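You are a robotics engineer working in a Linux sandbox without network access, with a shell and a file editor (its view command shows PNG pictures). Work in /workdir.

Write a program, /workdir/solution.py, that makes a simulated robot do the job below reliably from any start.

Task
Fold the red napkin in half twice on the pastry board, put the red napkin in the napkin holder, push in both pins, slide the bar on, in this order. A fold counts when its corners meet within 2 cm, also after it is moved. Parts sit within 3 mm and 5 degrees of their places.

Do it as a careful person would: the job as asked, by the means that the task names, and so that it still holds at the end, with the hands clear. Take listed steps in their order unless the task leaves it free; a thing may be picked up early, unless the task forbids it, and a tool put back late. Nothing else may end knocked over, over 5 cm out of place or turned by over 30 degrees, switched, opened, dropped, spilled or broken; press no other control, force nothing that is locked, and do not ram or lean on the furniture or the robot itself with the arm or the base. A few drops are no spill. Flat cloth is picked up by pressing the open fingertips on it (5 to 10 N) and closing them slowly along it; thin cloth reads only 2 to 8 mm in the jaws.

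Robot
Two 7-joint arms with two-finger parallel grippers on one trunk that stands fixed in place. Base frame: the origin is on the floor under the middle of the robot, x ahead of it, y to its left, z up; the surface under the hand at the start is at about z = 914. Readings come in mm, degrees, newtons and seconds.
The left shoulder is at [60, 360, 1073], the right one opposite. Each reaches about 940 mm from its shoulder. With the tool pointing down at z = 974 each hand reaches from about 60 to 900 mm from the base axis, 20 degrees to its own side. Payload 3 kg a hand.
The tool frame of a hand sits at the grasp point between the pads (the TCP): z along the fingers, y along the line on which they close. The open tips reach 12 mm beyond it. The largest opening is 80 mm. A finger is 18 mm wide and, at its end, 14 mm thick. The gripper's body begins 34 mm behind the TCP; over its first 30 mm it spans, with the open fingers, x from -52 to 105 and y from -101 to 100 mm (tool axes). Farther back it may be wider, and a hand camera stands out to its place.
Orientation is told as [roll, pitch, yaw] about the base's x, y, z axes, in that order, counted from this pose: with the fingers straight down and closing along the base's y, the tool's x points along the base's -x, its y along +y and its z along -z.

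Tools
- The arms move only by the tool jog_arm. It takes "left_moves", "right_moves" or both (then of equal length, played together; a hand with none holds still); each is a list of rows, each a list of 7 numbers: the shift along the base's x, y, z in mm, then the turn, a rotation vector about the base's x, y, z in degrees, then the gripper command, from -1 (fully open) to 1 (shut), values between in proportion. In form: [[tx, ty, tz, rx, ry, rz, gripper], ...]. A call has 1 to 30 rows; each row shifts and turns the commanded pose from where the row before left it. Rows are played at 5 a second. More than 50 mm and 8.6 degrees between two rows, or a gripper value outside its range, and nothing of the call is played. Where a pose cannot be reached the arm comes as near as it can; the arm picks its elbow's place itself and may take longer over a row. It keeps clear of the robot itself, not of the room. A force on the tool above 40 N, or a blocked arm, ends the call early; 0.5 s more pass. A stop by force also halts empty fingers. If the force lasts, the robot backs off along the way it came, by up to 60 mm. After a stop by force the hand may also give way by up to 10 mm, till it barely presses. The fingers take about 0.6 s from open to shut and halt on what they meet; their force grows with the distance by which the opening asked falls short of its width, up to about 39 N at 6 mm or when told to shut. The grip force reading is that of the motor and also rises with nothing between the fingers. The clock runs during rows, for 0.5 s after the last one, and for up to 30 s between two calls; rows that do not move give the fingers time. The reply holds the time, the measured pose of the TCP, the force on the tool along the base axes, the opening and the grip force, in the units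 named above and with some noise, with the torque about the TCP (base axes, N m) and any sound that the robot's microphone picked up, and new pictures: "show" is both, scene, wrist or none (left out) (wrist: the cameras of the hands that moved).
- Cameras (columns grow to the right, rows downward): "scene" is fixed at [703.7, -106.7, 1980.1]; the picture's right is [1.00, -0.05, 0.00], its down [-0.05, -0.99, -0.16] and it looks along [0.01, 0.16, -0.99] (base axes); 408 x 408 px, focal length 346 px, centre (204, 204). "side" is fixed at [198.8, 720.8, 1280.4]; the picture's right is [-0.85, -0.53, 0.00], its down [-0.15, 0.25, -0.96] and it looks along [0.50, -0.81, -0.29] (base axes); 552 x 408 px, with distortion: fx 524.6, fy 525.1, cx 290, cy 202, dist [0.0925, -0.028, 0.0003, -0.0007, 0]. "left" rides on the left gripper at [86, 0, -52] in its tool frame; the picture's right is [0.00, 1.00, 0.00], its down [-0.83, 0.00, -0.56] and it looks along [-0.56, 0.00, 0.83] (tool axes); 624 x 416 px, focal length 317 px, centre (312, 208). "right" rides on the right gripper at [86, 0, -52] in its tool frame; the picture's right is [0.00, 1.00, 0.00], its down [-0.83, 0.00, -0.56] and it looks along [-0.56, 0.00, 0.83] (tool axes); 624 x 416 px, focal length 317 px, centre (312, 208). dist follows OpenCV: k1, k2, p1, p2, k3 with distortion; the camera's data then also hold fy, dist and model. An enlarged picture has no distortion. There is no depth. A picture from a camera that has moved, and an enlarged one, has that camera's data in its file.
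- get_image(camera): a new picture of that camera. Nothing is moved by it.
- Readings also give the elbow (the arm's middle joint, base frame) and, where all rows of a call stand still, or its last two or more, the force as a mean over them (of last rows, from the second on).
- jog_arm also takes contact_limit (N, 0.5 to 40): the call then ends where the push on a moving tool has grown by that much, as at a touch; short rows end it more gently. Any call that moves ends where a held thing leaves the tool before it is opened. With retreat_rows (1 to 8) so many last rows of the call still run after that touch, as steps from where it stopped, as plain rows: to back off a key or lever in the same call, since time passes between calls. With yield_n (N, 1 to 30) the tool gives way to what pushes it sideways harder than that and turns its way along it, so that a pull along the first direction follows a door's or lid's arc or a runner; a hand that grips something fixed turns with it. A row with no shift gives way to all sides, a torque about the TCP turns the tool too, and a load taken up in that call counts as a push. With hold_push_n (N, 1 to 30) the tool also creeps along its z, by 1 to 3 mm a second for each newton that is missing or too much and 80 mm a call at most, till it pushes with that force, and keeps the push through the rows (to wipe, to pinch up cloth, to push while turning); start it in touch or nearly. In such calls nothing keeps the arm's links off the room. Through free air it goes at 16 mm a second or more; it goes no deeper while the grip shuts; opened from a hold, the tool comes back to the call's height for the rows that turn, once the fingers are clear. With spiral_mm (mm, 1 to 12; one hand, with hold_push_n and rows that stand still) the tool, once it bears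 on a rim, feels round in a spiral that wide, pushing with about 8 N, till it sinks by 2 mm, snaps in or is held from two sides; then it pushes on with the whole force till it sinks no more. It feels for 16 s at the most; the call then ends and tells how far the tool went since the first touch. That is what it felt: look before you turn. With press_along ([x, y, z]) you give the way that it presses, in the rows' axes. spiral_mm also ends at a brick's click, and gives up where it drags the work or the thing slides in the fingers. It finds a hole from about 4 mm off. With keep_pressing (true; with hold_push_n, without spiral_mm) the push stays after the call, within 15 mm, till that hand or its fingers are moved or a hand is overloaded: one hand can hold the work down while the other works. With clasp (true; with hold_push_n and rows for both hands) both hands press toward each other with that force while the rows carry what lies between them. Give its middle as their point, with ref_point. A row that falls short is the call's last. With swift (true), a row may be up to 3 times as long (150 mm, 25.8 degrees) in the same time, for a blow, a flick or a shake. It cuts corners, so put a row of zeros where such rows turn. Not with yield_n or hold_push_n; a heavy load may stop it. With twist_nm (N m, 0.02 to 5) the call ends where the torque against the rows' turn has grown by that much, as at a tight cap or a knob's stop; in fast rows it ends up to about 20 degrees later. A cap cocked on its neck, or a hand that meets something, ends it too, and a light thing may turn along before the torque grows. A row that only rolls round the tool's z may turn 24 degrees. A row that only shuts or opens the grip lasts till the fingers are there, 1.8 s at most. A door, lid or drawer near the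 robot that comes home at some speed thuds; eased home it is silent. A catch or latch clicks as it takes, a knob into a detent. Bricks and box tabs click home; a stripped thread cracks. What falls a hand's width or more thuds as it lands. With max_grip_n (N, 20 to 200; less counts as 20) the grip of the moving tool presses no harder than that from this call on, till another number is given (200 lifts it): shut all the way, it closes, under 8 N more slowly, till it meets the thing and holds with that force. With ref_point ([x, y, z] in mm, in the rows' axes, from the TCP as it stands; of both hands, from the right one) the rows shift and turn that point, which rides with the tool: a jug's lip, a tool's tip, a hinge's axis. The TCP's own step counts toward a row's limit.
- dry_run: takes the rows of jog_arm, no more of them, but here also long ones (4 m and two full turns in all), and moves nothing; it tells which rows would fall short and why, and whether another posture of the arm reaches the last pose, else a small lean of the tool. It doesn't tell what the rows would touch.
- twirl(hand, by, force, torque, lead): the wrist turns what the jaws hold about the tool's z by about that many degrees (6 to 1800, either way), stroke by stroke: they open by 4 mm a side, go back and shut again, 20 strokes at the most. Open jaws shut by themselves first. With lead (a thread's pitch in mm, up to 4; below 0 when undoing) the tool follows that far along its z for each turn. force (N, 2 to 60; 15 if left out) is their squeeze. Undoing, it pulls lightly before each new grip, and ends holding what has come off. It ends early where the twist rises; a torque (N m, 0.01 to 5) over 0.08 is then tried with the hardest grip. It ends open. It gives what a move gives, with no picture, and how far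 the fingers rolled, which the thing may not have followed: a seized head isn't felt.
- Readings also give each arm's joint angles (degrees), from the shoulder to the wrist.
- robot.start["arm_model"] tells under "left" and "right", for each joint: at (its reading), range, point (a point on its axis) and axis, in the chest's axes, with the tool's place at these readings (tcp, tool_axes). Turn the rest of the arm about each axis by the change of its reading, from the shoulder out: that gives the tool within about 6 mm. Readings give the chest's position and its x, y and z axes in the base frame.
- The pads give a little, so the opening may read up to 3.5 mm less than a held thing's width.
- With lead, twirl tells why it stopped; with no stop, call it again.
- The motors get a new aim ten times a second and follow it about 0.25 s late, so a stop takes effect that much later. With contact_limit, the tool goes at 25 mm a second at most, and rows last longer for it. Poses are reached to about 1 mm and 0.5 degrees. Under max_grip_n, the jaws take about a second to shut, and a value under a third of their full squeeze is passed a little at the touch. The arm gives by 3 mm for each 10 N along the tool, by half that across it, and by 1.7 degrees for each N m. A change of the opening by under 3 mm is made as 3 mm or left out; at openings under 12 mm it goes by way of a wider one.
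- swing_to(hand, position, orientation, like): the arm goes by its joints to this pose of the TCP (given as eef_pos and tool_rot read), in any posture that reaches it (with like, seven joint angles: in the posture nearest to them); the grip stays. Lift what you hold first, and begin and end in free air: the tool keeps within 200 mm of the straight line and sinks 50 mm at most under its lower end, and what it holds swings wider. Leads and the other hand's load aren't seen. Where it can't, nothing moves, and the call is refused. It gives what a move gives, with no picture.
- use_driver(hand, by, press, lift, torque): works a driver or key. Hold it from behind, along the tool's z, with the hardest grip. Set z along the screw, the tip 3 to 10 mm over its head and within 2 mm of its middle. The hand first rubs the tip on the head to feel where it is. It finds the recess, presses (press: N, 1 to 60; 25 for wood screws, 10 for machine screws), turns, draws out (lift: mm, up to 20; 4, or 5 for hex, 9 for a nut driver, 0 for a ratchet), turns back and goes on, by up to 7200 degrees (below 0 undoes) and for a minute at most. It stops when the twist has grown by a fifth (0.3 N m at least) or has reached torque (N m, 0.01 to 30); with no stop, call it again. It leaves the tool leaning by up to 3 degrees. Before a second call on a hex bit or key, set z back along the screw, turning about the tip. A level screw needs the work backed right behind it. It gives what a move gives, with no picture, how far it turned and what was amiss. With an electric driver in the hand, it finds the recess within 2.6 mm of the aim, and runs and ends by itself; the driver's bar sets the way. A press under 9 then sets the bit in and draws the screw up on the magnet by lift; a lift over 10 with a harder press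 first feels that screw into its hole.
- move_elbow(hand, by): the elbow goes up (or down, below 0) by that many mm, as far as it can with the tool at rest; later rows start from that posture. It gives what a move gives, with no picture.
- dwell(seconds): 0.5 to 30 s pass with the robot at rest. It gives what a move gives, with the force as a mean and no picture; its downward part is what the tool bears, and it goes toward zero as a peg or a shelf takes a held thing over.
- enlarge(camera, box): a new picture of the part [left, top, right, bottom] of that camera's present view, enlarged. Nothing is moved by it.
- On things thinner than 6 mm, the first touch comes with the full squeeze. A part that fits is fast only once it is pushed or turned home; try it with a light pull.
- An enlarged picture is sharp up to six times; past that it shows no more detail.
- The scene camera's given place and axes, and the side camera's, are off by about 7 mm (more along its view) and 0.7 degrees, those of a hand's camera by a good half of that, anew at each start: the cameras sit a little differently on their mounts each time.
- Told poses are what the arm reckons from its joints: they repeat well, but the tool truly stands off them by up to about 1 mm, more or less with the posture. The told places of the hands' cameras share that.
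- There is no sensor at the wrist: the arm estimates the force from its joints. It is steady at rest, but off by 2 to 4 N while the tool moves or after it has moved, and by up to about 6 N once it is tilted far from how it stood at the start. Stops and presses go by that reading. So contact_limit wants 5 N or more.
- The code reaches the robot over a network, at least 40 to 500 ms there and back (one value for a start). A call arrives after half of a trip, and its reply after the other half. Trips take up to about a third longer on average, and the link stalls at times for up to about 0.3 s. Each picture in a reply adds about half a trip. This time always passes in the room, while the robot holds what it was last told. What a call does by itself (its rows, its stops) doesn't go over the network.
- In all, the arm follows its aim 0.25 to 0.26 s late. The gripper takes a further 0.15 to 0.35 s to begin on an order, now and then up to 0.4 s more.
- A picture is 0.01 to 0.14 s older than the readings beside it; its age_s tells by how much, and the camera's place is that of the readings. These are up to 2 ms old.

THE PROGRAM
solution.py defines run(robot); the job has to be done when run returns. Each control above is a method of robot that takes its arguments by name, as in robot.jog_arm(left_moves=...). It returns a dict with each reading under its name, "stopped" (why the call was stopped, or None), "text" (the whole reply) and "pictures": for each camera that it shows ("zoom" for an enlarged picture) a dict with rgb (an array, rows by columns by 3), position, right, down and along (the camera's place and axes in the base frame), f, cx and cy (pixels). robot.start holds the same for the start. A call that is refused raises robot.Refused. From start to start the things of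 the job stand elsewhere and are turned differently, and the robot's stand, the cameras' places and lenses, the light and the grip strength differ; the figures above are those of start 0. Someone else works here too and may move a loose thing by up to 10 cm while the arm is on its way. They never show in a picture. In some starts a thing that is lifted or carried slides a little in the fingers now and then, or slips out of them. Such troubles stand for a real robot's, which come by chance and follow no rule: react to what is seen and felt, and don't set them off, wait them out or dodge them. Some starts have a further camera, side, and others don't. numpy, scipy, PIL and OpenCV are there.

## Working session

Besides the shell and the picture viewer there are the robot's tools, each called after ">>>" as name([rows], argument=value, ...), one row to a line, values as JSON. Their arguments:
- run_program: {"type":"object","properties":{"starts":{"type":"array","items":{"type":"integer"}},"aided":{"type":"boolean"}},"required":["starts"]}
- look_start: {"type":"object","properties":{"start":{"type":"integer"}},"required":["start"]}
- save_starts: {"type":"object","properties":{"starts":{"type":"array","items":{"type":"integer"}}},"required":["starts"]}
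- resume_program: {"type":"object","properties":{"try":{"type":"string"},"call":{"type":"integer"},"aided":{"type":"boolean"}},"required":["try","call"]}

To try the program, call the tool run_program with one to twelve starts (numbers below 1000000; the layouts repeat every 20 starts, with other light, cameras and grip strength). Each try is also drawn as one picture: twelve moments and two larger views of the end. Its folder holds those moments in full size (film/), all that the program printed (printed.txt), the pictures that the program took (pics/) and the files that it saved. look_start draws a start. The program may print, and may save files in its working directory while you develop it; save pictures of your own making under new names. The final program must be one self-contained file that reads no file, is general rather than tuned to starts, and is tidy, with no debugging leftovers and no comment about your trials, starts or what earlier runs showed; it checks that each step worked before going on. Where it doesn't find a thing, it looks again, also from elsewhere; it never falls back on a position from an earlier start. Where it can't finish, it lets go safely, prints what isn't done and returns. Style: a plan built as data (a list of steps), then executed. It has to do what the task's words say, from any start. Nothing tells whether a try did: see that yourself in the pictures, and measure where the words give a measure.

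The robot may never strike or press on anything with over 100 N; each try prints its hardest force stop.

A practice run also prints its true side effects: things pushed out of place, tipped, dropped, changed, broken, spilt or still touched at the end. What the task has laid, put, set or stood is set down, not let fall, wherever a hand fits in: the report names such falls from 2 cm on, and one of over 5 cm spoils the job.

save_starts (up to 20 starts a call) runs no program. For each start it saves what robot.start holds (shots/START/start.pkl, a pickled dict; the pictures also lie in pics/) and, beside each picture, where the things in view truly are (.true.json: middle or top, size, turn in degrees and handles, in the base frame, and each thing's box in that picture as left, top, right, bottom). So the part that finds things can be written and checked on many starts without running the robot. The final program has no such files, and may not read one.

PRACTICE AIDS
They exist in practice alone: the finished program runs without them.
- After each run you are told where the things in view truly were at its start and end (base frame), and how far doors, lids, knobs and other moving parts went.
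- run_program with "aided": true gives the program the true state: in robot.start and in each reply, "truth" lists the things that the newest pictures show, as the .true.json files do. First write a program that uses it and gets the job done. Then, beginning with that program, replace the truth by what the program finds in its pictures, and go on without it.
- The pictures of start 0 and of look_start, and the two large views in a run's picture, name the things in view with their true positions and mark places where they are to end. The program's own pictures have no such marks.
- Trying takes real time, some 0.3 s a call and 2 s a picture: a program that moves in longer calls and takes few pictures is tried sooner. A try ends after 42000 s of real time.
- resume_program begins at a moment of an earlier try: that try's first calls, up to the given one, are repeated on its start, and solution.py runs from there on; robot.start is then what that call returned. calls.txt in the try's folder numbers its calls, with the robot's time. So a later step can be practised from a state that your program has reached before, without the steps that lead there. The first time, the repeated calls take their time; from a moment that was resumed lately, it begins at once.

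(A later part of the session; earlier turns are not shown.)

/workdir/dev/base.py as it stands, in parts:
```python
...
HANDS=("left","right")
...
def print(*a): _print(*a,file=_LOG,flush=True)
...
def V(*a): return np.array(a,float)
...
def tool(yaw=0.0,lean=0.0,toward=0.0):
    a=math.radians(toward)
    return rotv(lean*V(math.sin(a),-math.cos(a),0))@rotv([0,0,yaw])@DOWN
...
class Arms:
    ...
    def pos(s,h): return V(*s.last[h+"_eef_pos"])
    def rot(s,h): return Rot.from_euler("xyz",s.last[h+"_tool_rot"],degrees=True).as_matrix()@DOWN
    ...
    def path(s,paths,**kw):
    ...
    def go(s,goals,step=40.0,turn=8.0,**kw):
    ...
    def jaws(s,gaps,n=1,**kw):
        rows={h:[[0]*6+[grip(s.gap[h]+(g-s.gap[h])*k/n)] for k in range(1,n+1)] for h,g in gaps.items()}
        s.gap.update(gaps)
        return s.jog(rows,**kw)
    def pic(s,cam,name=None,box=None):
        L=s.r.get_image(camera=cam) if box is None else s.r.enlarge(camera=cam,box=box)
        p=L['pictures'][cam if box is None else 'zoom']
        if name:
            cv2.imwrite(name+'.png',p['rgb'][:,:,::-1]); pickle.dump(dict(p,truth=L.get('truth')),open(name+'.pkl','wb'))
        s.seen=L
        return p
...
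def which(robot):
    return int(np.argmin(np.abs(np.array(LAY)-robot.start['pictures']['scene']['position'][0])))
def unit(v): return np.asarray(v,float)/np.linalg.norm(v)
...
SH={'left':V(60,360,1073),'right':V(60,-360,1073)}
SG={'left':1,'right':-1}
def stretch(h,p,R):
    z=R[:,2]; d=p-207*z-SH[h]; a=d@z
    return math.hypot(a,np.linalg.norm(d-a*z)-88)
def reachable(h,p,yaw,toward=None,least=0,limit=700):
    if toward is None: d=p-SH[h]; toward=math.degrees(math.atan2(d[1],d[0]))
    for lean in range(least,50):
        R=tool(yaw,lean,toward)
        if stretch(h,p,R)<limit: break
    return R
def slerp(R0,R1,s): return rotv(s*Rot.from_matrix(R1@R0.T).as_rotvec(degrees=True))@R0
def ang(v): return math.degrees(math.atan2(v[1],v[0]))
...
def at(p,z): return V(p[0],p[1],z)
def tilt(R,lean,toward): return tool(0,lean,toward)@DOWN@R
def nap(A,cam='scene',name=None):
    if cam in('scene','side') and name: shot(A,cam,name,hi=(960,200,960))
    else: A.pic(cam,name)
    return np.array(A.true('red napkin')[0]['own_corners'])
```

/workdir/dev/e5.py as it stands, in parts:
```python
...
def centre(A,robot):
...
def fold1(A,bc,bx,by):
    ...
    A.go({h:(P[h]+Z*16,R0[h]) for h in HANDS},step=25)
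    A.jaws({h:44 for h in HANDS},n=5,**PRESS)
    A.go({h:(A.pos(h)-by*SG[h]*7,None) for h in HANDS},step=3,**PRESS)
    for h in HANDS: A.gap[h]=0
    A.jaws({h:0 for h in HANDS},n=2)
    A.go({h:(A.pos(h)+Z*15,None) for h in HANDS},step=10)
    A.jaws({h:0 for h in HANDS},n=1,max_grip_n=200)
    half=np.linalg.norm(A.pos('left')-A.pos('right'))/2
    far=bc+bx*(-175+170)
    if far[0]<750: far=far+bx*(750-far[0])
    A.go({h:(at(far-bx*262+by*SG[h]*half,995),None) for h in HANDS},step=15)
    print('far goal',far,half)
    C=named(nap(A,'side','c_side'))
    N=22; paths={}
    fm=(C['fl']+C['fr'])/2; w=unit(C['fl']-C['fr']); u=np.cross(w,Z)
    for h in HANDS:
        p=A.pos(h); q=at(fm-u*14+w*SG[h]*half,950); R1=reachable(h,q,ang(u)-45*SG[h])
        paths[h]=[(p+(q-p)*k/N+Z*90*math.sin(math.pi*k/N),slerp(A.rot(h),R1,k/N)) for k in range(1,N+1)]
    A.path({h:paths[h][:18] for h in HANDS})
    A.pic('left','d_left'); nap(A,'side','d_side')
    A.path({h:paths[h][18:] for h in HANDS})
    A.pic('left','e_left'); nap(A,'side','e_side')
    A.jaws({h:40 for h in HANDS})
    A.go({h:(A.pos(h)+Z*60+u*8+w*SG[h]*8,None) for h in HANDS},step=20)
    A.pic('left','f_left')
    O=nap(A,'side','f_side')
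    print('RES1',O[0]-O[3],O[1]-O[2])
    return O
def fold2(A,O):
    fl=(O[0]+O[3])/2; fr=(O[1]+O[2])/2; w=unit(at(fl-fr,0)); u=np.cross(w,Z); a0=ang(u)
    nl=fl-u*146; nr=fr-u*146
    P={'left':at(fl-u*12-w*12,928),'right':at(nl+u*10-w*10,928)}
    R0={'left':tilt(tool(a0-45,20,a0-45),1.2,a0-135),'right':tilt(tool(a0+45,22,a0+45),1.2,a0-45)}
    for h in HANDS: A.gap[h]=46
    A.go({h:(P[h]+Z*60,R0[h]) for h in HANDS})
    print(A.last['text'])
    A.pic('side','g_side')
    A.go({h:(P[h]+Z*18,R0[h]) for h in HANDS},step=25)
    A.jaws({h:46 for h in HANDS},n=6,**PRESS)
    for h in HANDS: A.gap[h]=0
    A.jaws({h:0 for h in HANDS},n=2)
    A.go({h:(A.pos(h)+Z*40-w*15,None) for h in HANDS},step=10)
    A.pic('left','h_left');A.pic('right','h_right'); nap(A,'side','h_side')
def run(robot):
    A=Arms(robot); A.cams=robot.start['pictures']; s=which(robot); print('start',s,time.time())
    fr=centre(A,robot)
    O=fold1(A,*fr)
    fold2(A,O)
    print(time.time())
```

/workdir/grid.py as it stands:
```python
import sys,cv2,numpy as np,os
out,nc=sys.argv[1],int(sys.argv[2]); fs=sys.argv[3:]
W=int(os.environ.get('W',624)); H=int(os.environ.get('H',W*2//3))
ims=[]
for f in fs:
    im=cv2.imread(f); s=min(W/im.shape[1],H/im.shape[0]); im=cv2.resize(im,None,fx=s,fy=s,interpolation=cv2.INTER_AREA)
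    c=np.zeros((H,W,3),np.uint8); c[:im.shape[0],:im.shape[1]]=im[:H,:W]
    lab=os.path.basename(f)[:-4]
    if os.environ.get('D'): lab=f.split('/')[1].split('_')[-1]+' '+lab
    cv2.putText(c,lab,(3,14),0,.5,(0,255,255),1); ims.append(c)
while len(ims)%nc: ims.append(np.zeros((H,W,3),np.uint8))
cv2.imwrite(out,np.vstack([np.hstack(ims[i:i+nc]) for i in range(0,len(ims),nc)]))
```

View /workdir/v/g.png

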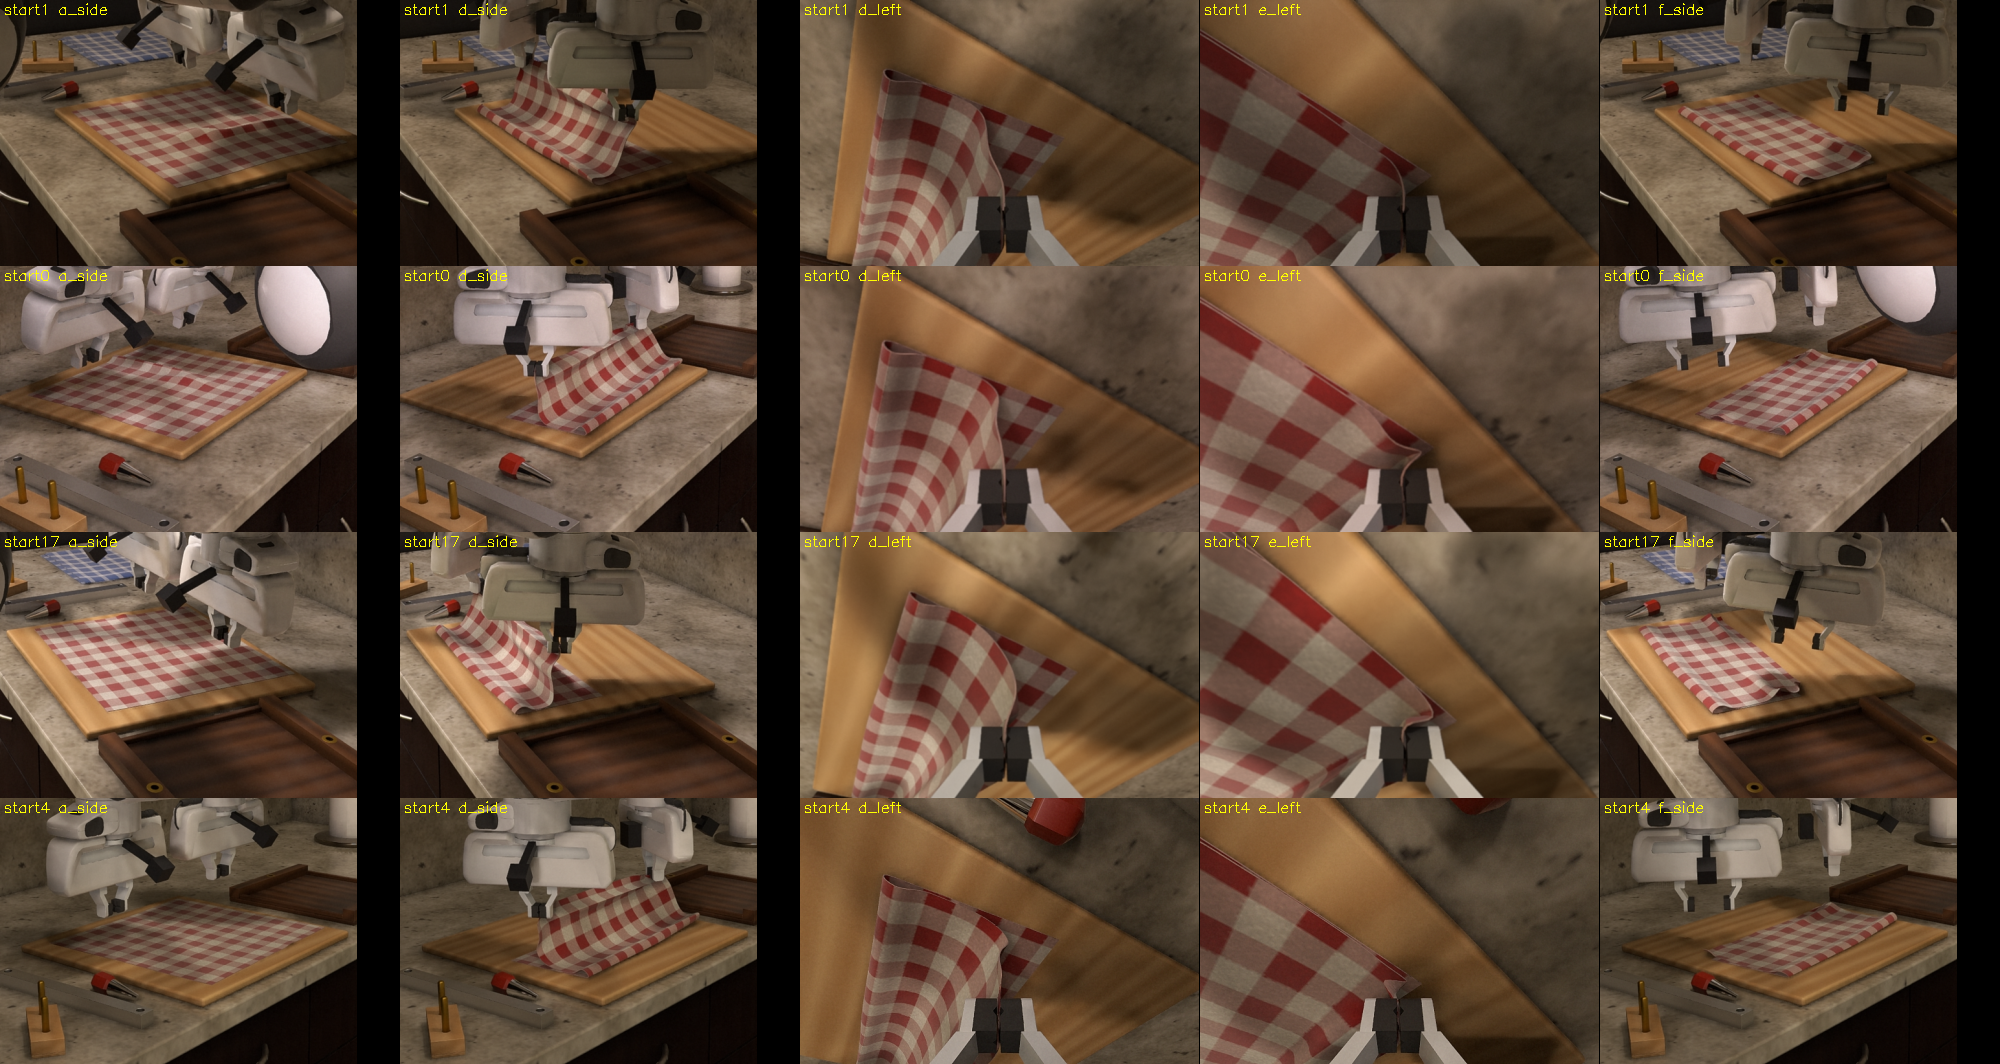

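```bash
cd /workdir; sed -n 9,17p runs/006_start17/log.txt | cut -c1-200; grep -h "joint angles\|elbow\|allow" runs/006_start17/log.txt; D=1 W=640 H=470 python3 grid.py v/g.png 3 runs/006_start{17,1}/f_side.png runs/006_start17/f_left.png runs/006_start{17,0,1}/g_side.png
```

```text
[{'name': 'pastry board', 'top': [742.0, 14.0, 926.0], 'size': [350.0, 350.0], 'yaw': -91.0}, {'name': 'pastry board', 'centre': [742.0, 14.0, 920.0], 'size': [350.0, 350.0, 12.0], 'yaw': -91.0, 'tilt
t=11.1 real=7.5 n=9 | l [686.0, 163.9, 1007.2] [0.4, 0.1, -70.1] F[0.6, 0.3, -1.8] gap 44.0 0.1 | r [678.6, -112.5, 1007.2] [0.1, -0.2, 70.2] F[0.8, 0.2, 1.4] gap 44.2 0.0 
t=13.5 real=7.5 n=9 | l [625.8, 164.7, 976.6] [0.8, 0.1, -135.9] F[0.4, 0.1, -0.9] gap 44.0 0.1 | r [618.7, -111.4, 976.6] [-1.2, 0.2, 133.9] F[0.7, -0.6, 0.5] gap 44.2 0.1 
t=14.8 real=3.8 n=2 | l [625.3, 165.1, 943.3] [1.2, -0.2, -135.6] F[0.7, -0.4, 0.2] gap 44.0 0.1 | r [617.0, -111.3, 942.7] [-1.2, 0.3, 133.9] F[0.5, -1.0, 1.1] gap 44.2 0.1 
t=16.5 real=14.0 n=5 | l [625.3, 165.0, 939.1] [1.2, -0.1, -135.6] F[-0.3, 1.4, 7.2] gap 44.1 1.0 | r [617.2, -111.2, 938.8] [-1.2, 0.3, 133.9] F[-1.0, -2.2, 7.0] gap 44.2 0.3 
t=17.8 real=13.8 n=3 | l [626.3, 158.8, 939.2] [1.1, 0.0, -135.6] F[1.0, 4.0, 7.1] gap 44.1 0.6 | r [618.6, -106.3, 939.0] [-1.2, 0.4, 134.0] F[1.1, -4.7, 7.0] gap 44.2 1.0 
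t=19.8 real=25.4 n=2 | l [625.8, 156.2, 939.7] [1.4, -0.1, -136.1] F[0.1, -1.1, 4.9] gap 1.7 39.2 | r [617.9, -103.2, 939.6] [-1.4, -0.2, 134.2] F[1.8, 1.5, 6.5] gap 2.0 39.3 
t=20.9 real=11.5 n=2 | l [625.2, 156.3, 950.9] [1.2, -0.3, -136.1] F[0.8, -3.4, 0.7] gap 1.7 39.3 | r [617.5, -102.6, 951.0] [-1.2, -0.3, 134.3] F[1.1, 2.5, 1.4] gap 2.0 39.4 
t=21.8 real=8.0 n=1 | l [625.2, 156.3, 950.9] [1.2, -0.3, -136.1] F[0.8, -3.3, 0.6] gap 1.7 39.4 | r [617.6, -102.5, 951.0] [-1.2, -0.3, 134.3] F[1.0, 2.5, 1.4] gap 2.0 38.9 
left_joint angles: [-37.1, 48.5, 64.9, 95.7, -40.6, 50.1, -16.8]
left_elbow: [312.0, 457.0, 1256.0]
right_joint angles: [19.5, 31.5, 18.8, 93.3, -10.8, 39.3, 3.8]
right_elbow: [270.0, -257.0, 1302.0]
left joints allow a turn about the tool's z of: [200.0, -160.0]
right joints allow a turn about the tool's z of: [150.0, -230.0]
```

View /workdir/v/g.png

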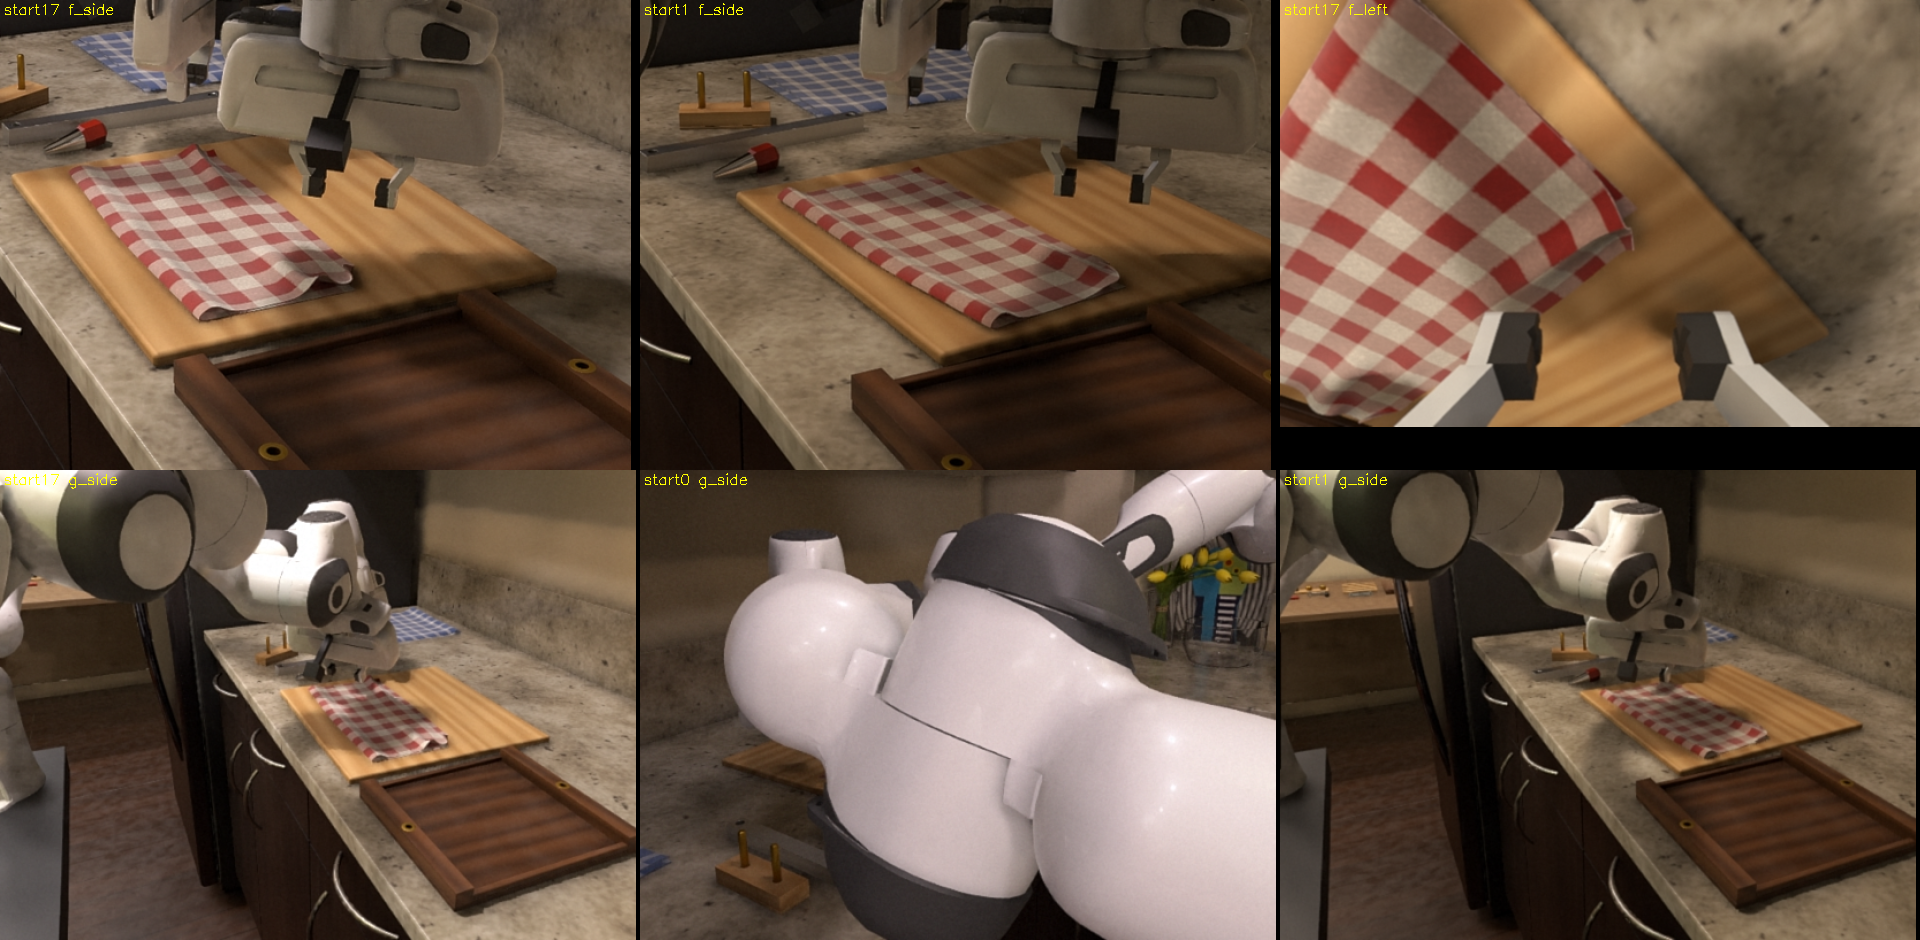

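```bash
cd /workdir; cat >> dev/base.py <<'E'
HAND=np.array([(0,y,-54,22) for y in range(-80,81,20)]+[(0,y,-76,32) for y in range(-70,71,20)]+[(0,y,z,13) for y in(-28,28) for z in(0,-20)]
   +[(88,0,-54,24),(55,0,-85,14),(42,42,-125,32),(42,-42,-125,32)]+[(0,0,z,48) for z in(-130,-165,-200,-235,-255)],float)
def body(h,p,R):
    z=R[:,2]; F=p-207*z; d=F-SH[h]; W=F-88*unit(d-(d@z)*z)
    e=W-SH[h]; n=min(np.linalg.norm(e),719); e=unit(e); a=(326.6**2-392.8**2+n*n)/(2*n)
    E=SH[h]+a*e+math.sqrt(max(326.6**2-a*a,0))*unit(Z-e[2]*e)
    return np.vstack([np.c_[p+HAND[:,:3]@R.T,HAND[:,3]],[[*(W+(E-W)*s),64] for s in np.linspace(0,1,9)]])
def clear(P):
    a,b=[body(h,*P[h]) for h in HANDS]
    D=np.linalg.norm(a[:,None,:3]-b[None,:,:3],axis=2)-a[:,None,3]-b[None,:,3]
    i,j=np.unravel_index(D.argmin(),D.shape)
    return round(D.min()),int(i),int(j)
E
cat > /tmp/t.py <<'E'
exec(open('/workdir/dev/base.py').read()); print=_print
print(len(HAND))
print('hit',clear({'left':(V(784,160,993),tool(-45,18,-45)),'right':(V(680,110,991),tool(44,18,44))}),clear({'left':(V(784,166,972),tool(-48,21,-48)),'right':(V(701,75,968),tool(42,20,42))}))
for X in(740,795):
  for fy in(-170,-180,-195):
    for roll in(10,20):
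      print(X,fy,roll,[(ny,clear({'left':(V(X,135,955),tool(fy,roll,-80)),'right':(V(X-122,150,942),tool(ny,22,ny))})) for ny in(0,15,30,45)])
for X in(740,795):
  for fy in(-180,-160,-140):
    p=V(X,-125,950); R=reachable('left',p,fy)
    print('end',X,fy,round(math.degrees(math.acos(-R[2,2]))),round((body('left',p,R)@V(0,0,1,-1))[:17].min()),[(ny,clear({'left':(p,R),'right':(V(X-122,-125,955),tool(ny,22,10))})) for ny in(20,0,-20)])
E
cd /tmp; python3 t.py
```

```text
30
hit (-1, 9, 12) (15, 9, 14)
740 -170 10 [(0, (-32, 32, 29)), (15, (-12, 32, 28)), (30, (4, 31, 27)), (45, (12, 31, 27))]
740 -170 20 [(0, (-13, 32, 28)), (15, (8, 31, 27)), (30, (21, 31, 27)), (45, (30, 30, 26))]
740 -180 10 [(0, (-32, 32, 29)), (15, (-12, 32, 28)), (30, (4, 31, 27)), (45, (12, 31, 27))]
740 -180 20 [(0, (-13, 32, 28)), (15, (8, 31, 27)), (30, (21, 31, 27)), (45, (30, 30, 26))]
740 -195 10 [(0, (-32, 32, 29)), (15, (-12, 32, 28)), (30, (4, 31, 27)), (45, (12, 31, 27))]
740 -195 20 [(0, (-13, 32, 28)), (15, (8, 31, 27)), (30, (21, 31, 27)), (45, (16, 16, 9))]
795 -170 10 [(0, (-39, 32, 28)), (15, (-18, 32, 28)), (30, (-1, 31, 27)), (45, (8, 31, 27))]
795 -170 20 [(0, (-18, 32, 28)), (15, (4, 31, 27)), (30, (17, 31, 27)), (45, (28, 31, 26))]
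795 -180 10 [(0, (-39, 32, 28)), (15, (-18, 32, 28)), (30, (-1, 31, 27)), (45, (8, 31, 27))]
795 -180 20 [(0, (-18, 32, 28)), (15, (4, 31, 27)), (30, (17, 31, 27)), (45, (28, 31, 26))]
795 -195 10 [(0, (-39, 32, 28)), (15, (-18, 32, 28)), (30, (-1, 31, 27)), (45, (8, 31, 27))]
795 -195 20 [(0, (-18, 32, 28)), (15, (4, 31, 27)), (30, (17, 31, 27)), (45, (16, 16, 9))]
end 740 -180 15 968 [(20, (5, 30, 26)), (0, (5, 30, 26)), (-20, (-4, 30, 16))]
end 740 -160 15 963 [(20, (5, 30, 26)), (0, (5, 30, 26)), (-20, (-4, 30, 16))]
end 740 -140 15 960 [(20, (5, 30, 26)), (0, (5, 30, 26)), (-20, (-4, 30, 16))]
end 795 -180 31 952 [(20, (-20, 30, 16)), (0, (-33, 30, 16)), (-20, (-33, 30, 16))]
end 795 -160 31 941 [(20, (-20, 30, 16)), (0, (-33, 30, 16)), (-20, (-33, 30, 16))]
end 795 -140 31 935 [(20, (-20, 30, 16)), (0, (-33, 30, 16)), (-20, (-33, 30, 16))]
```

```bash
cd /tmp; cat > t.py <<'E'
exec(open('/workdir/dev/base.py').read()); print=_print
import itertools
for X,Y in((785,-110),(785,-130)):
  p=V(X,Y,948); q=V(X-122,Y,955)
  L=[]
  for fy,tw in itertools.product((-210,-195,-180,-165,-150),(-20,-35,-50,-65)):
    R=reachable('left',p,fy,tw,limit=708); b=body('left',p,R); low=np.delete(b@V(0,0,1,-1),[17,18,19,20]).min()
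    if low>935: L.append(((fy,tw,round(math.degrees(math.acos(-R[2,2]))),round(low)),b))
  M=[]
  for ny,ln,tw in itertools.product((-20,0,20,40,60,160,180,200),(0,12,24,36),(0,30,60,90)):
    R=tool(ny,ln,tw); b=body('right',q,R); low=np.delete(b@V(0,0,1,-1),[17,18,19,20]).min()
    if low>930: M.append(((ny,ln,tw,round(low)),b))
  res=[]
  for (ka,a),(kb,b) in itertools.product(L,M):
    D=np.linalg.norm(a[:,None,:3]-b[None,:,:3],axis=2)-a[:,None,3]-b[None,:,3]
    res.append((round(D.min()),ka,kb))
  res.sort(reverse=True)
  print(X,Y); [print(r) for r in res[:8]]; print([r for r in res if r[2][0]<=0][:3])
E
python3 t.py
```

```text
785 -110
(45, (-150, -65, 26, 940), (40, 36, 90, 941))
(45, (-165, -65, 26, 940), (40, 36, 90, 941))
(44, (-150, -65, 26, 940), (40, 24, 30, 945))
(44, (-165, -65, 26, 940), (40, 24, 30, 945))
(42, (-150, -65, 26, 940), (60, 24, 30, 949))
(39, (-150, -65, 26, 940), (60, 36, 0, 936))
(39, (-150, -65, 26, 940), (40, 36, 0, 935))
(39, (-150, -65, 26, 940), (40, 24, 60, 947))
[(18, (-150, -65, 26, 940), (0, 36, 60, 936)), (18, (-165, -65, 26, 940), (0, 36, 60, 936)), (18, (-180, -65, 26, 943), (0, 36, 60, 936))]
785 -130
(33, (-195, -65, 31, 941), (20, 36, 60, 935))
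(31, (-150, -50, 27, 938), (60, 24, 30, 949))
(30, (-150, -50, 27, 938), (40, 36, 90, 941))
(30, (-165, -50, 27, 941), (40, 36, 90, 941))
(29, (-195, -65, 31, 941), (40, 36, 0, 935))
(29, (-210, -65, 31, 949), (20, 36, 60, 935))
(28, (-150, -50, 27, 938), (60, 24, 60, 945))
(25, (-150, -50, 27, 938), (40, 24, 30, 945))
[(17, (-195, -65, 31, 941), (0, 36, 60, 936)), (17, (-195, -65, 31, 941), (-20, 36, 60, 930)), (17, (-210, -65, 31, 949), (0, 36, 60, 936))]
```

```bash
cd /workdir; python3 - <<'E'
s=open('dev/e5.py').read()
a=s.index("    A.path({h:paths[h][:18]")
s=s[:a]+'''    A.path({h:paths[h][:18] for h in HANDS})
    A.pic('left','d_left'); O=nap(A,'right','d_right')
    fl,fr=O[3],O[2]; fm=(fl+fr)/2; w=unit(fl-fr); u=np.cross(w,Z); G={}
    for h in HANDS:
        q=at(fm-u*22+w*SG[h]*half,946); G[h]=(q,reachable(h,q,ang(u)-45*SG[h],ang(u)-45*SG[h]))
    A.go(G,step=12)
    nap(A,'side','e_side')
    A.jaws({h:36 for h in HANDS})
    A.path({h:[(G[h][0]+unit(u+w*SG[h])*d+Z*z,G[h][1]) for d,z in[(8,0),(16,0),(24,0),(32,0),(40,0),(48,0),(52,15),(52,40),(40,70)]] for h in HANDS})
    O=nap(A,'side','f_side')
    print('RES1',O[0]-O[3],O[1]-O[2])
    return O
def pinch(A,h,p,R,op,F):
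    A.gap[h]=op
    A.go({h:(p+Z*50,R)})
    A.pic(h,'g_'+h)
    A.go({h:(p+Z*18,R)},step=25)
    A.jaws({h:op},n=6,hold_push_n=F,press_along=[0,0,-1])
    A.gap[h]=0
    A.jaws({h:0},n=2)
def fold2(A,O,op,F,ins):
    fl=(O[0]+O[3])/2; fr=(O[1]+O[2])/2; w=unit(at(O[3]-O[2],0)); u=np.cross(w,Z); a0=ang(u)
    nl=fl-u*144; nr=fr-u*144
    A.go({'left':(at(fl,1010),tool(-140)),'right':(at(nl-w*130-u*20,1010),tool(40,10,40))})
    p=at(fl-u*ins-w*ins,928)
    pinch(A,'left',p,tilt(reachable('left',p+12*Z,a0-225,a0-45),2.5,a0-135),op,F)
    A.go({'left':(at(p-w*8,962),tool(a0-180,18,a0-75))},step=10)
    A.jaws({'left':0})
    O1=nap(A,'right','h_right'); print('RES2',A.last['left_finger_gap'],(O1[0]-A.pos('left')).round(),(O1[3]-A.pos('left')).round())
    p=at(nl+u*12-w*12,928)
    pinch(A,'right',p,tilt(tool(a0+38,22,a0+38),2.5,a0-52),46,7)
    A.go({'right':(at(p-w*8,962),None)},step=10)
    A.pic('right','i_right')
    half=np.linalg.norm(A.pos('left')-A.pos('right'))/2
    def ends(O):
        fr=(O[1]+O[2])/2; m=fr-u*72+w*22
        q=at(m+u*half,950)
        return {'left':(q,reachable('left',q,a0-150,-55,limit=706)),'right':(at(m-u*half,957),tool(a0+40,22,a0+40))}
    G=ends(O); N=22; paths={}
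    for h in HANDS:
        p=A.pos(h); q,R1=G[h]
        paths[h]=[(p+(q-p)*k/N+Z*105*math.sin(math.pi*k/N),slerp(A.rot(h),R1,k/N)) for k in range(1,N+1)]
    print('clear',[clear({h:paths[h][k] for h in HANDS})[0] for k in range(N)],[round(stretch('left',*x)) for x in paths['left']])
    A.path({h:paths[h][:18] for h in HANDS})
    A.pic('left','j_left');A.pic('right','j_right'); O=nap(A,'side','j_side')
    G=ends(O); A.go(G,step=12); nap(A,'side','k_side')
    A.jaws({h:36 for h in HANDS})
    A.path({h:[(G[h][0]-w*d+Z*z,G[h][1]) for d,z in[(8,0),(16,0),(24,0),(32,0),(36,15),(30,40),(10,70)]] for h in HANDS})
    A.pic('right','l_right'); O=nap(A,'side','l_side')
    print('RES3',(O-O.mean(0)).round().tolist())
def run(robot):
    A=Arms(robot); A.cams=robot.start['pictures']; s=which(robot); print('start',s,time.time())
    fr=centre(A,robot)
    O=fold1(A,*fr)
    fold2(A,O,*{13:(46,7,12),17:(56,7,16),19:(46,10,12),10:(56,10,16)}[s])
    print(time.time())
'''
s=s.replace("far=bc+bx*(-175+170)","far=bc+bx*(-175+155)").replace("far[0]<750: far=far+bx*(750","far[0]<735: far=far+bx*(735")
open('dev/e6.py','w').write(s)
E
cat dev/base.py dev/e6.py > solution.py
```

```text
(no output)
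```

>>> run_program(starts=[13,17,19,10], aided=true)

```text
start 13: the program ran to its end; ended at 81 s after 51 calls; force stops 0; side effects: check napkin is still touched; picture: runs/007_start13/film.png
truly, at the start (base frame, mm): red napkin middle [744.0, -12.0, 928.0], its own corners [[596.0, 133.0, 927.0], [593.0, -148.0, 927.0], [889.0, -161.0, 927.0], [894.0, 132.0, 927.0]], 99% lying open; pastry board top [763.0, -20.0, 926.0], turned -87.0 degrees; napkin holder top [690.0, -350.0, 922.0], turned 0.0 degrees; weight bar middle [701.0, 270.0, 923.0], turned 5.0 degrees; brass pin middle [646.0, 379.0, 946.0], turned -100.0 degrees; brass pin middle [696.0, 371.0, 946.0], turned -100.0 degrees; napkin holder middle [690.0, -350.0, 927.0], turned 0.0 degrees; bottle stopper middle [661.0, 203.0, 924.0], turned -174.0 degrees; pin block middle [671.0, 375.0, 924.0], turned -10.0 degrees; pastry board middle [763.0, -20.0, 920.0], turned -87.0 degrees; cutlery drawer middle [736.0, -305.0, 786.0], slid to 0.0 (shut 0.0, open 380.0)
truly, at the end (base frame, mm): red napkin middle [724.0, -43.0, 933.0], its own corners [[734.0, -115.0, 964.0], [732.0, -85.0, 929.0], [749.0, -125.0, 927.0], [716.0, -64.0, 934.0]], 22% lying open; pastry board top [763.0, -20.0, 926.0], turned -87.0 degrees; napkin holder top [690.0, -350.0, 922.0], turned 0.0 degrees; weight bar middle [701.0, 270.0, 923.0], turned 5.0 degrees; brass pin middle [646.0, 379.0, 946.0], turned -100.0 degrees; brass pin middle [696.0, 371.0, 946.0], turned -100.0 degrees; pastry board middle [763.0, -20.0, 920.0], turned -87.0 degrees; towel drawer middle [737.0, 122.0, 787.0], slid to 0.0 (shut 0.0, open 380.0); napkin holder middle [690.0, -350.0, 927.0], turned 0.0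 degrees; cutlery drawer middle [736.0, -305.0, 786.0], slid to 0.0 (shut 0.0, open 380.0); bottle stopper middle [661.0, 203.0, 924.0], turned -174.0 degrees
truly, parts that move: cutlery drawer slides from 0 (shut) to 380 (open) mm: 0 at the start, 0 to 0 on the way, 0 at the end; towel drawer slides from 0 (shut) to 380 (open) mm: 0 at the start, 0 to 0 on the way, 0 at the end; wrap drawer slides from 0 (shut) to 380 (open) mm: 0 at the start, 0 to 0 on the way, 0 at the end

start 17: the program ran to its end; ended at 77 s after 51 calls; force stops 0; side effects: check napkin is still touched; picture: runs/007_start17/film.png
truly, at the start (base frame, mm): red napkin middle [758.0, 42.0, 927.0], its own corners [[606.0, 182.0, 927.0], [612.0, -99.0, 927.0], [908.0, -103.0, 927.0], [904.0, 191.0, 927.0]], 98% lying open; pastry board top [742.0, 14.0, 926.0], turned -91.0 degrees; napkin holder top [690.0, -300.0, 922.0], turned 0.0 degrees; weight bar middle [728.0, 302.0, 923.0], turned 1.0 degrees; brass pin middle [608.0, 382.0, 946.0], turned -66.0 degrees; brass pin middle [654.0, 402.0, 946.0], turned -66.0 degrees; bottle stopper middle [661.0, 253.0, 924.0], turned -174.0 degrees; pin block middle [631.0, 392.0, 924.0], turned 24.0 degrees; napkin holder middle [690.0, -300.0, 927.0], turned 0.0 degrees; pastry board middle [742.0, 14.0, 920.0], turned -91.0 degrees
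truly, at the end (base frame, mm): red napkin middle [693.0, -49.0, 934.0], its own corners [[729.0, -107.0, 967.0], [745.0, -115.0, 940.0], [729.0, -124.0, 927.0], [721.0, -91.0, 951.0]], 27% lying open; pastry board top [737.0, 5.0, 926.0], turned -90.0 degrees; napkin holder top [690.0, -300.0, 922.0], turned 0.0 degrees; weight bar middle [728.0, 302.0, 923.0], turned 1.0 degrees; brass pin middle [608.0, 382.0, 946.0], turned -66.0 degrees; brass pin middle [654.0, 402.0, 946.0], turned -66.0 degrees; pastry board middle [737.0, 5.0, 920.0], turned -90.0 degrees; napkin holder middle [690.0, -300.0, 927.0], turned 0.0 degrees; cutlery drawer middle [736.0, -255.0, 786.0], slid to 0.0 (shut 0.0, open 380.0); towel drawer middle [737.0, 172.0, 787.0], slid to 0.0 (shut 0.0, open 380.0); bottle stopper middle [661.0, 253.0, 924.0], turned -174.0 degrees
truly, parts that move: towel drawer slides from 0 (shut) to 380 (open) mm: 0 at the start, 0 to 0 on the way, 0 at the end; cutlery drawer slides from 0 (shut) to 380 (open) mm: 0 at the start, 0 to 0 on the way, 0 at the end; wrap drawer slides from 0 (shut) to 380 (open) mm: 0 at the start, 0 to 0 on the way, 0 at the end

start 19: the program ran to its end; ended at 76 s after 51 calls; force stops 0; side effects: check napkin is still touched; picture: runs/007_start19/film.png
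truly, at the start (base frame, mm): red napkin middle [737.0, 0.0, 928.0], its own corners [[582.0, 137.0, 927.0], [593.0, -143.0, 927.0], [890.0, -142.0, 927.0], [880.0, 152.0, 927.0]], 98% lying open; pastry board top [768.0, 18.0, 926.0], turned -88.0 degrees; napkin holder top [690.0, -300.0, 922.0], turned 0.0 degrees; weight bar middle [676.0, 331.0, 923.0], turned -1.0 degrees; brass pin middle [695.0, 401.0, 946.0], turned -91.0 degrees; brass pin middle [745.0, 399.0, 946.0], turned -91.0 degrees; bottle stopper middle [661.0, 253.0, 924.0], turned -174.0 degrees; pin block middle [720.0, 400.0, 924.0], turned -1.0 degrees; napkin holder middle [690.0, -300.0, 927.0], turned 0.0 degrees; pastry board middle [768.0, 18.0, 920.0], turned -88.0 degrees; towel drawer middle [737.0, 172.0, 787.0], slid to 0.0 (shut 0.0, open 380.0); wrap drawer middle [740.0, 527.0, 789.0], slid to 0.0 (shut 0.0, open 380.0)
truly, at the end (base frame, mm): red napkin middle [705.0, -16.0, 933.0], its own corners [[715.0, -108.0, 938.0], [764.0, -112.0, 940.0], [738.0, -129.0, 927.0], [754.0, 151.0, 942.0]], 38% lying open; pastry board top [768.0, 18.0, 926.0], turned -88.0 degrees; napkin holder top [690.0, -300.0, 922.0], turned 0.0 degrees; weight bar middle [676.0, 331.0, 923.0], turned -1.0 degrees; brass pin middle [695.0, 401.0, 946.0], turned -91.0 degrees; brass pin middle [745.0, 399.0, 946.0], turned -91.0 degrees; pastry board middle [768.0, 18.0, 920.0], turned -88.0 degrees; napkin holder middle [690.0, -300.0, 927.0], turned 0.0 degrees; bottle stopper middle [661.0, 253.0, 924.0], turned -174.0 degrees
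truly, parts that move: towel drawer slides from 0 (shut) to 380 (open) mm: 0 at the start, 0 to 0 on the way, 0 at the end; wrap drawer slides from 0 (shut) to 380 (open) mm: 0 at the start, 0 to 0 on the way, 0 at the end; cutlery drawer slides from 0 (shut) to 380 (open) mm: 0 at the start, 0 to 0 on the way, 0 at the end

start 10: the program ran to its end; ended at 81 s after 51 calls; force stops 0; side effects: check napkin is still touched; picture: runs/007_start10/film.png
truly, at the start (base frame, mm): red napkin middle [727.0, 42.0, 928.0], its own corners [[573.0, 181.0, 927.0], [582.0, -100.0, 927.0], [879.0, -100.0, 927.0], [871.0, 193.0, 927.0]], 98% lying open; pastry board top [730.0, 17.0, 926.0], turned -88.0 degrees; napkin holder top [690.0, -300.0, 922.0], turned 0.0 degrees; weight bar middle [749.0, 328.0, 923.0], turned 0.0 degrees; brass pin middle [622.0, 393.0, 946.0], turned -83.0 degrees; brass pin middle [671.0, 399.0, 946.0], turned -83.0 degrees; bottle stopper middle [661.0, 254.0, 924.0], turned -174.0 degrees; pin block middle [647.0, 396.0, 924.0], turned 7.0 degrees; napkin holder middle [690.0, -300.0, 927.0], turned 0.0 degrees
truly, at the end (base frame, mm): red napkin middle [684.0, -59.0, 934.0], its own corners [[753.0, -137.0, 937.0], [738.0, -136.0, 936.0], [744.0, -137.0, 927.0], [723.0, -123.0, 941.0]], 26% lying open; pastry board top [727.0, 11.0, 926.0], turned -87.0 degrees; napkin holder top [690.0, -300.0, 922.0], turned 0.0 degrees; weight bar middle [749.0, 328.0, 923.0], turned 0.0 degrees; brass pin middle [622.0, 393.0, 946.0], turned -83.0 degrees; brass pin middle [671.0, 399.0, 946.0], turned -83.0 degrees; pastry board middle [727.0, 11.0, 920.0], turned -87.0 degrees; napkin holder middle [690.0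, -300.0, 927.0], turned 0.0 degrees; cutlery drawer middle [736.0, -255.0, 786.0], slid to 0.0 (shut 0.0, open 380.0); towel drawer middle [737.0, 172.0, 787.0], slid to 0.0 (shut 0.0, open 380.0); bottle stopper middle [661.0, 254.0, 924.0], turned -174.0 degrees
truly, parts that move: towel drawer slides from 0 (shut) to 380 (open) mm: 0 at the start, 0 to 0 on the way, 0 at the end; cutlery drawer slides from 0 (shut) to 380 (open) mm: 0 at the start, 0 to 0 on the way, 0 at the end; wrap drawer slides from 0 (shut) to 380 (open) mm: 0 at the start, 0 to 0 on the way, 0 at the end
```

```bash
cd /workdir; for d in runs/007_*; do head -1 $d/log.txt; grep "RES\|NAP [ejkl]\|stopped" $d/log.txt | cut -c1-330; done; tail -19 runs/007_start17/log.txt | grep -v NAP | cut -c1-230;  F=""; for s in 13 17 19 10; do for n in f_side h_right j_side j_right l_side; do F="$F runs/007_start$s/${n}.png"; done; done; D=1 W=400 python3 grid.py v/g.png 5 $F
```

```text
start 10 1798709878.8407378
  NAP e_side [[691.0, 145.0, 934.0], [724.0, -114.0, 934.0], [752.0, -129.0, 927.0], [710.0, 166.0, 927.0]] 947.0 0.5
RES1 [  1. -11.   9.] [-11.   2.  14.]
RES2 2.5 [ 6.  7. 16.] [ -1.  -3. -12.]
  NAP j_side [[734.0, -56.0, 1024.0], [734.0, -132.0, 941.0], [744.0, -137.0, 927.0], [727.0, -67.0, 996.0]] 1024.0 0.27
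  NAP k_side [[732.0, -105.0, 968.0], [734.0, -132.0, 941.0], [745.0, -137.0, 927.0], [725.0, -117.0, 939.0]] 973.0 0.24
  NAP l_side [[753.0, -137.0, 937.0], [738.0, -136.0, 936.0], [744.0, -137.0, 927.0], [723.0, -123.0, 941.0]] 966.0 0.26
RES3 [[14.0, -4.0, 2.0], [-2.0, -3.0, 1.0], [4.0, -4.0, -8.0], [-16.0, 10.0, 6.0]]
start 13 1798709879.991645
  NAP e_side [[709.0, 108.0, 938.0], [728.0, -149.0, 933.0], [750.0, -166.0, 927.0], [730.0, 127.0, 927.0]] 949.0 0.42
RES1 [-27.  -7.  23.] [-29.  30.   6.]
RES2 3.5 [13.  4. 17.] [ -0.   7. -20.]
  NAP j_side [[747.0, -48.0, 1025.0], [731.0, -85.0, 933.0], [749.0, -125.0, 927.0], [728.0, -49.0, 990.0]] 1025.0 0.22
  NAP k_side [[746.0, -73.0, 969.0], [732.0, -86.0, 928.0], [749.0, -125.0, 927.0], [725.0, -73.0, 936.0]] 969.0 0.21
  NAP l_side [[734.0, -115.0, 964.0], [732.0, -85.0, 929.0], [749.0, -125.0, 927.0], [716.0, -64.0, 934.0]] 964.0 0.22
RES3 [[1.0, -18.0, 26.0], [-1.0, 12.0, -10.0], [16.0, -28.0, -12.0], [-17.0, 33.0, -4.0]]
start 17 1798709880.2485268
  NAP e_side [[712.0, 147.0, 933.0], [707.0, -112.0, 933.0], [730.0, -131.0, 927.0], [740.0, 164.0, 927.0]] 945.0 0.46
RES1 [ 7. -9.  9.] [ 1. 11. 15.]
RES2 2.2 [-1.  2.  2.] [-7. -1. -6.]
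  NAP j_side [[725.0, -60.0, 1011.0], [742.0, -112.0, 942.0], [729.0, -124.0, 927.0], [720.0, -64.0, 1002.0]] 1015.0 0.26
  NAP k_side [[729.0, -93.0, 956.0], [743.0, -109.0, 946.0], [729.0, -125.0, 927.0], [724.0, -97.0, 947.0]] 970.0 0.26
  NAP l_side [[729.0, -107.0, 967.0], [745.0, -115.0, 940.0], [729.0, -124.0, 927.0], [721.0, -91.0, 951.0]] 967.0 0.27
RES3 [[-2.0, 2.0, 21.0], [14.0, -6.0, -6.0], [-2.0, -15.0, -19.0], [-10.0, 18.0, 5.0]]
start 19 1798709880.3784366
  NAP e_side [[715.0, 146.0, 934.0], [731.0, -111.0, 934.0], [744.0, -133.0, 927.0], [757.0, 153.0, 927.0]] 949.0 0.46
RES1 [-29.   0.  15.] [ 3. 11. 14.]
RES2 1.6 [-20.   2.   0.] [ 35.  19. -30.]
  NAP j_side [[720.0, -70.0, 1010.0], [764.0, -112.0, 940.0], [738.0, -130.0, 927.0], [757.0, 156.0, 932.0]] 1010.0 0.39
  NAP k_side [[730.0, -106.0, 955.0], [764.0, -112.0, 940.0], [738.0, -130.0, 927.0], [762.0, 145.0, 945.0]] 964.0 0.37
  NAP l_side [[715.0, -108.0, 938.0], [764.0, -112.0, 940.0], [738.0, -129.0, 927.0], [754.0, 151.0, 942.0]] 963.0 0.38
RES3 [[-28.0, -58.0, 1.0], [21.0, -62.0, 3.0], [-5.0, -80.0, -10.0], [11.0, 200.0, 5.0]]
t=51.3 real=64.5 n=2 | l [726.5, 141.3, 939.9] [2.5, 0.4, 133.4] F[-0.6, -0.4, 4.0] gap 4.1 4.2 
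t=53.2 real=26.8 n=6 | l [725.6, 135.0, 958.8] [17.7, 4.2, 179.1] F[-0.1, 2.1, -1.0] gap 2.2 39.2 
t=54.0 real=10.0 n=1 | l [725.6, 134.9, 958.7] [17.7, 4.2, 179.0] F[-0.2, 2.1, -0.9] gap 2.2 38.8 
RES2 2.2 [-1.  2.  2.] [-7. -1. -6.]
t=55.6 real=17.5 n=4 | r [596.4, 102.1, 990.1] [-1.6, -16.9, 38.5] F[0.1, -2.3, 0.2] gap 45.9 0.0 
t=56.7 real=12.1 n=3 | r [595.8, 103.2, 990.1] [-1.6, -17.0, 38.5] F[-0.1, -2.4, 0.3] gap 45.9 0.0 
t=58.6 real=21.5 n=6 | r [596.7, 103.0, 972.5] [-1.6, -17.0, 38.5] F[0.0, -2.9, 0.5] gap 45.9 0.1 
t=60.0 real=15.0 n=2 | r [596.7, 103.0, 972.5] [-1.6, -17.0, 38.5] F[0.0, -2.8, 0.5] gap 0.0 29.9 
t=60.9 real=11.4 n=5 | r [597.9, 107.3, 971.1] [-1.6, -17.0, 38.5] F[0.7, -2.7, 1.0] gap 0.0 30.7 
clear [41, 40, 40, 39, 39, 38, 38, 37, 36, 36, 35, 35, 34, 33, 33, 33, 32, 32, 32, 32, 32, 32] [594, 599, 604, 610, 617, 623, 629, 635, 641, 647, 652, 657, 662, 666, 671, 675, 679, 683, 688, 693, 698, 703]
t=66.4 real=64.1 n=18 | l [725.0, -61.4, 1008.5] [9.1, 1.2, -156.8] F[-0.2, -1.5, 0.7] gap 2.2 39.2 | r [594.5, -61.9, 1016.8] [-0.4, -21.2, 38.4] F[-0.8, -2.3, 1.1] gap 0.0 30.1 
t=69.4 real=27.0 n=6 | l [730.3, -93.1, 953.4] [6.7, 0.7, -152.4] F[1.1, 1.2, -1.6] gap 2.2 39.3 | r [598.1, -91.4, 956.7] [-0.3, -22.1, 38.3] F[-0.9, -2.9, -0.1] gap 0.0 29.7 
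t=75.3 real=57.7 n=1 | l [730.1, -93.5, 953.5] [6.8, 0.7, -152.4] F[0.9, 0.9, -0.8] gap 36.3 0.1 | r [598.4, -91.4, 956.8] [-0.3, -22.1, 38.3] F[-0.4, -2.7, -0.2] gap 36.0 0.0 
t=76.4 real=11.0 n=7 | l [729.3, -98.2, 951.1] [6.7, 0.7, -151.9] F[0.9, 0.1, 0.5] gap 36.3 0.0 | r [598.4, -99.8, 956.8] [-0.1, -21.7, 38.2] F[-0.7, -2.8, 1.1] gap 36.0 0.1 
RES3 [[-2.0, 2.0, 21.0], [14.0, -6.0, -6.0], [-2.0, -15.0, -19.0], [-10.0, 18.0, 5.0]]
1798710667.2154312
```

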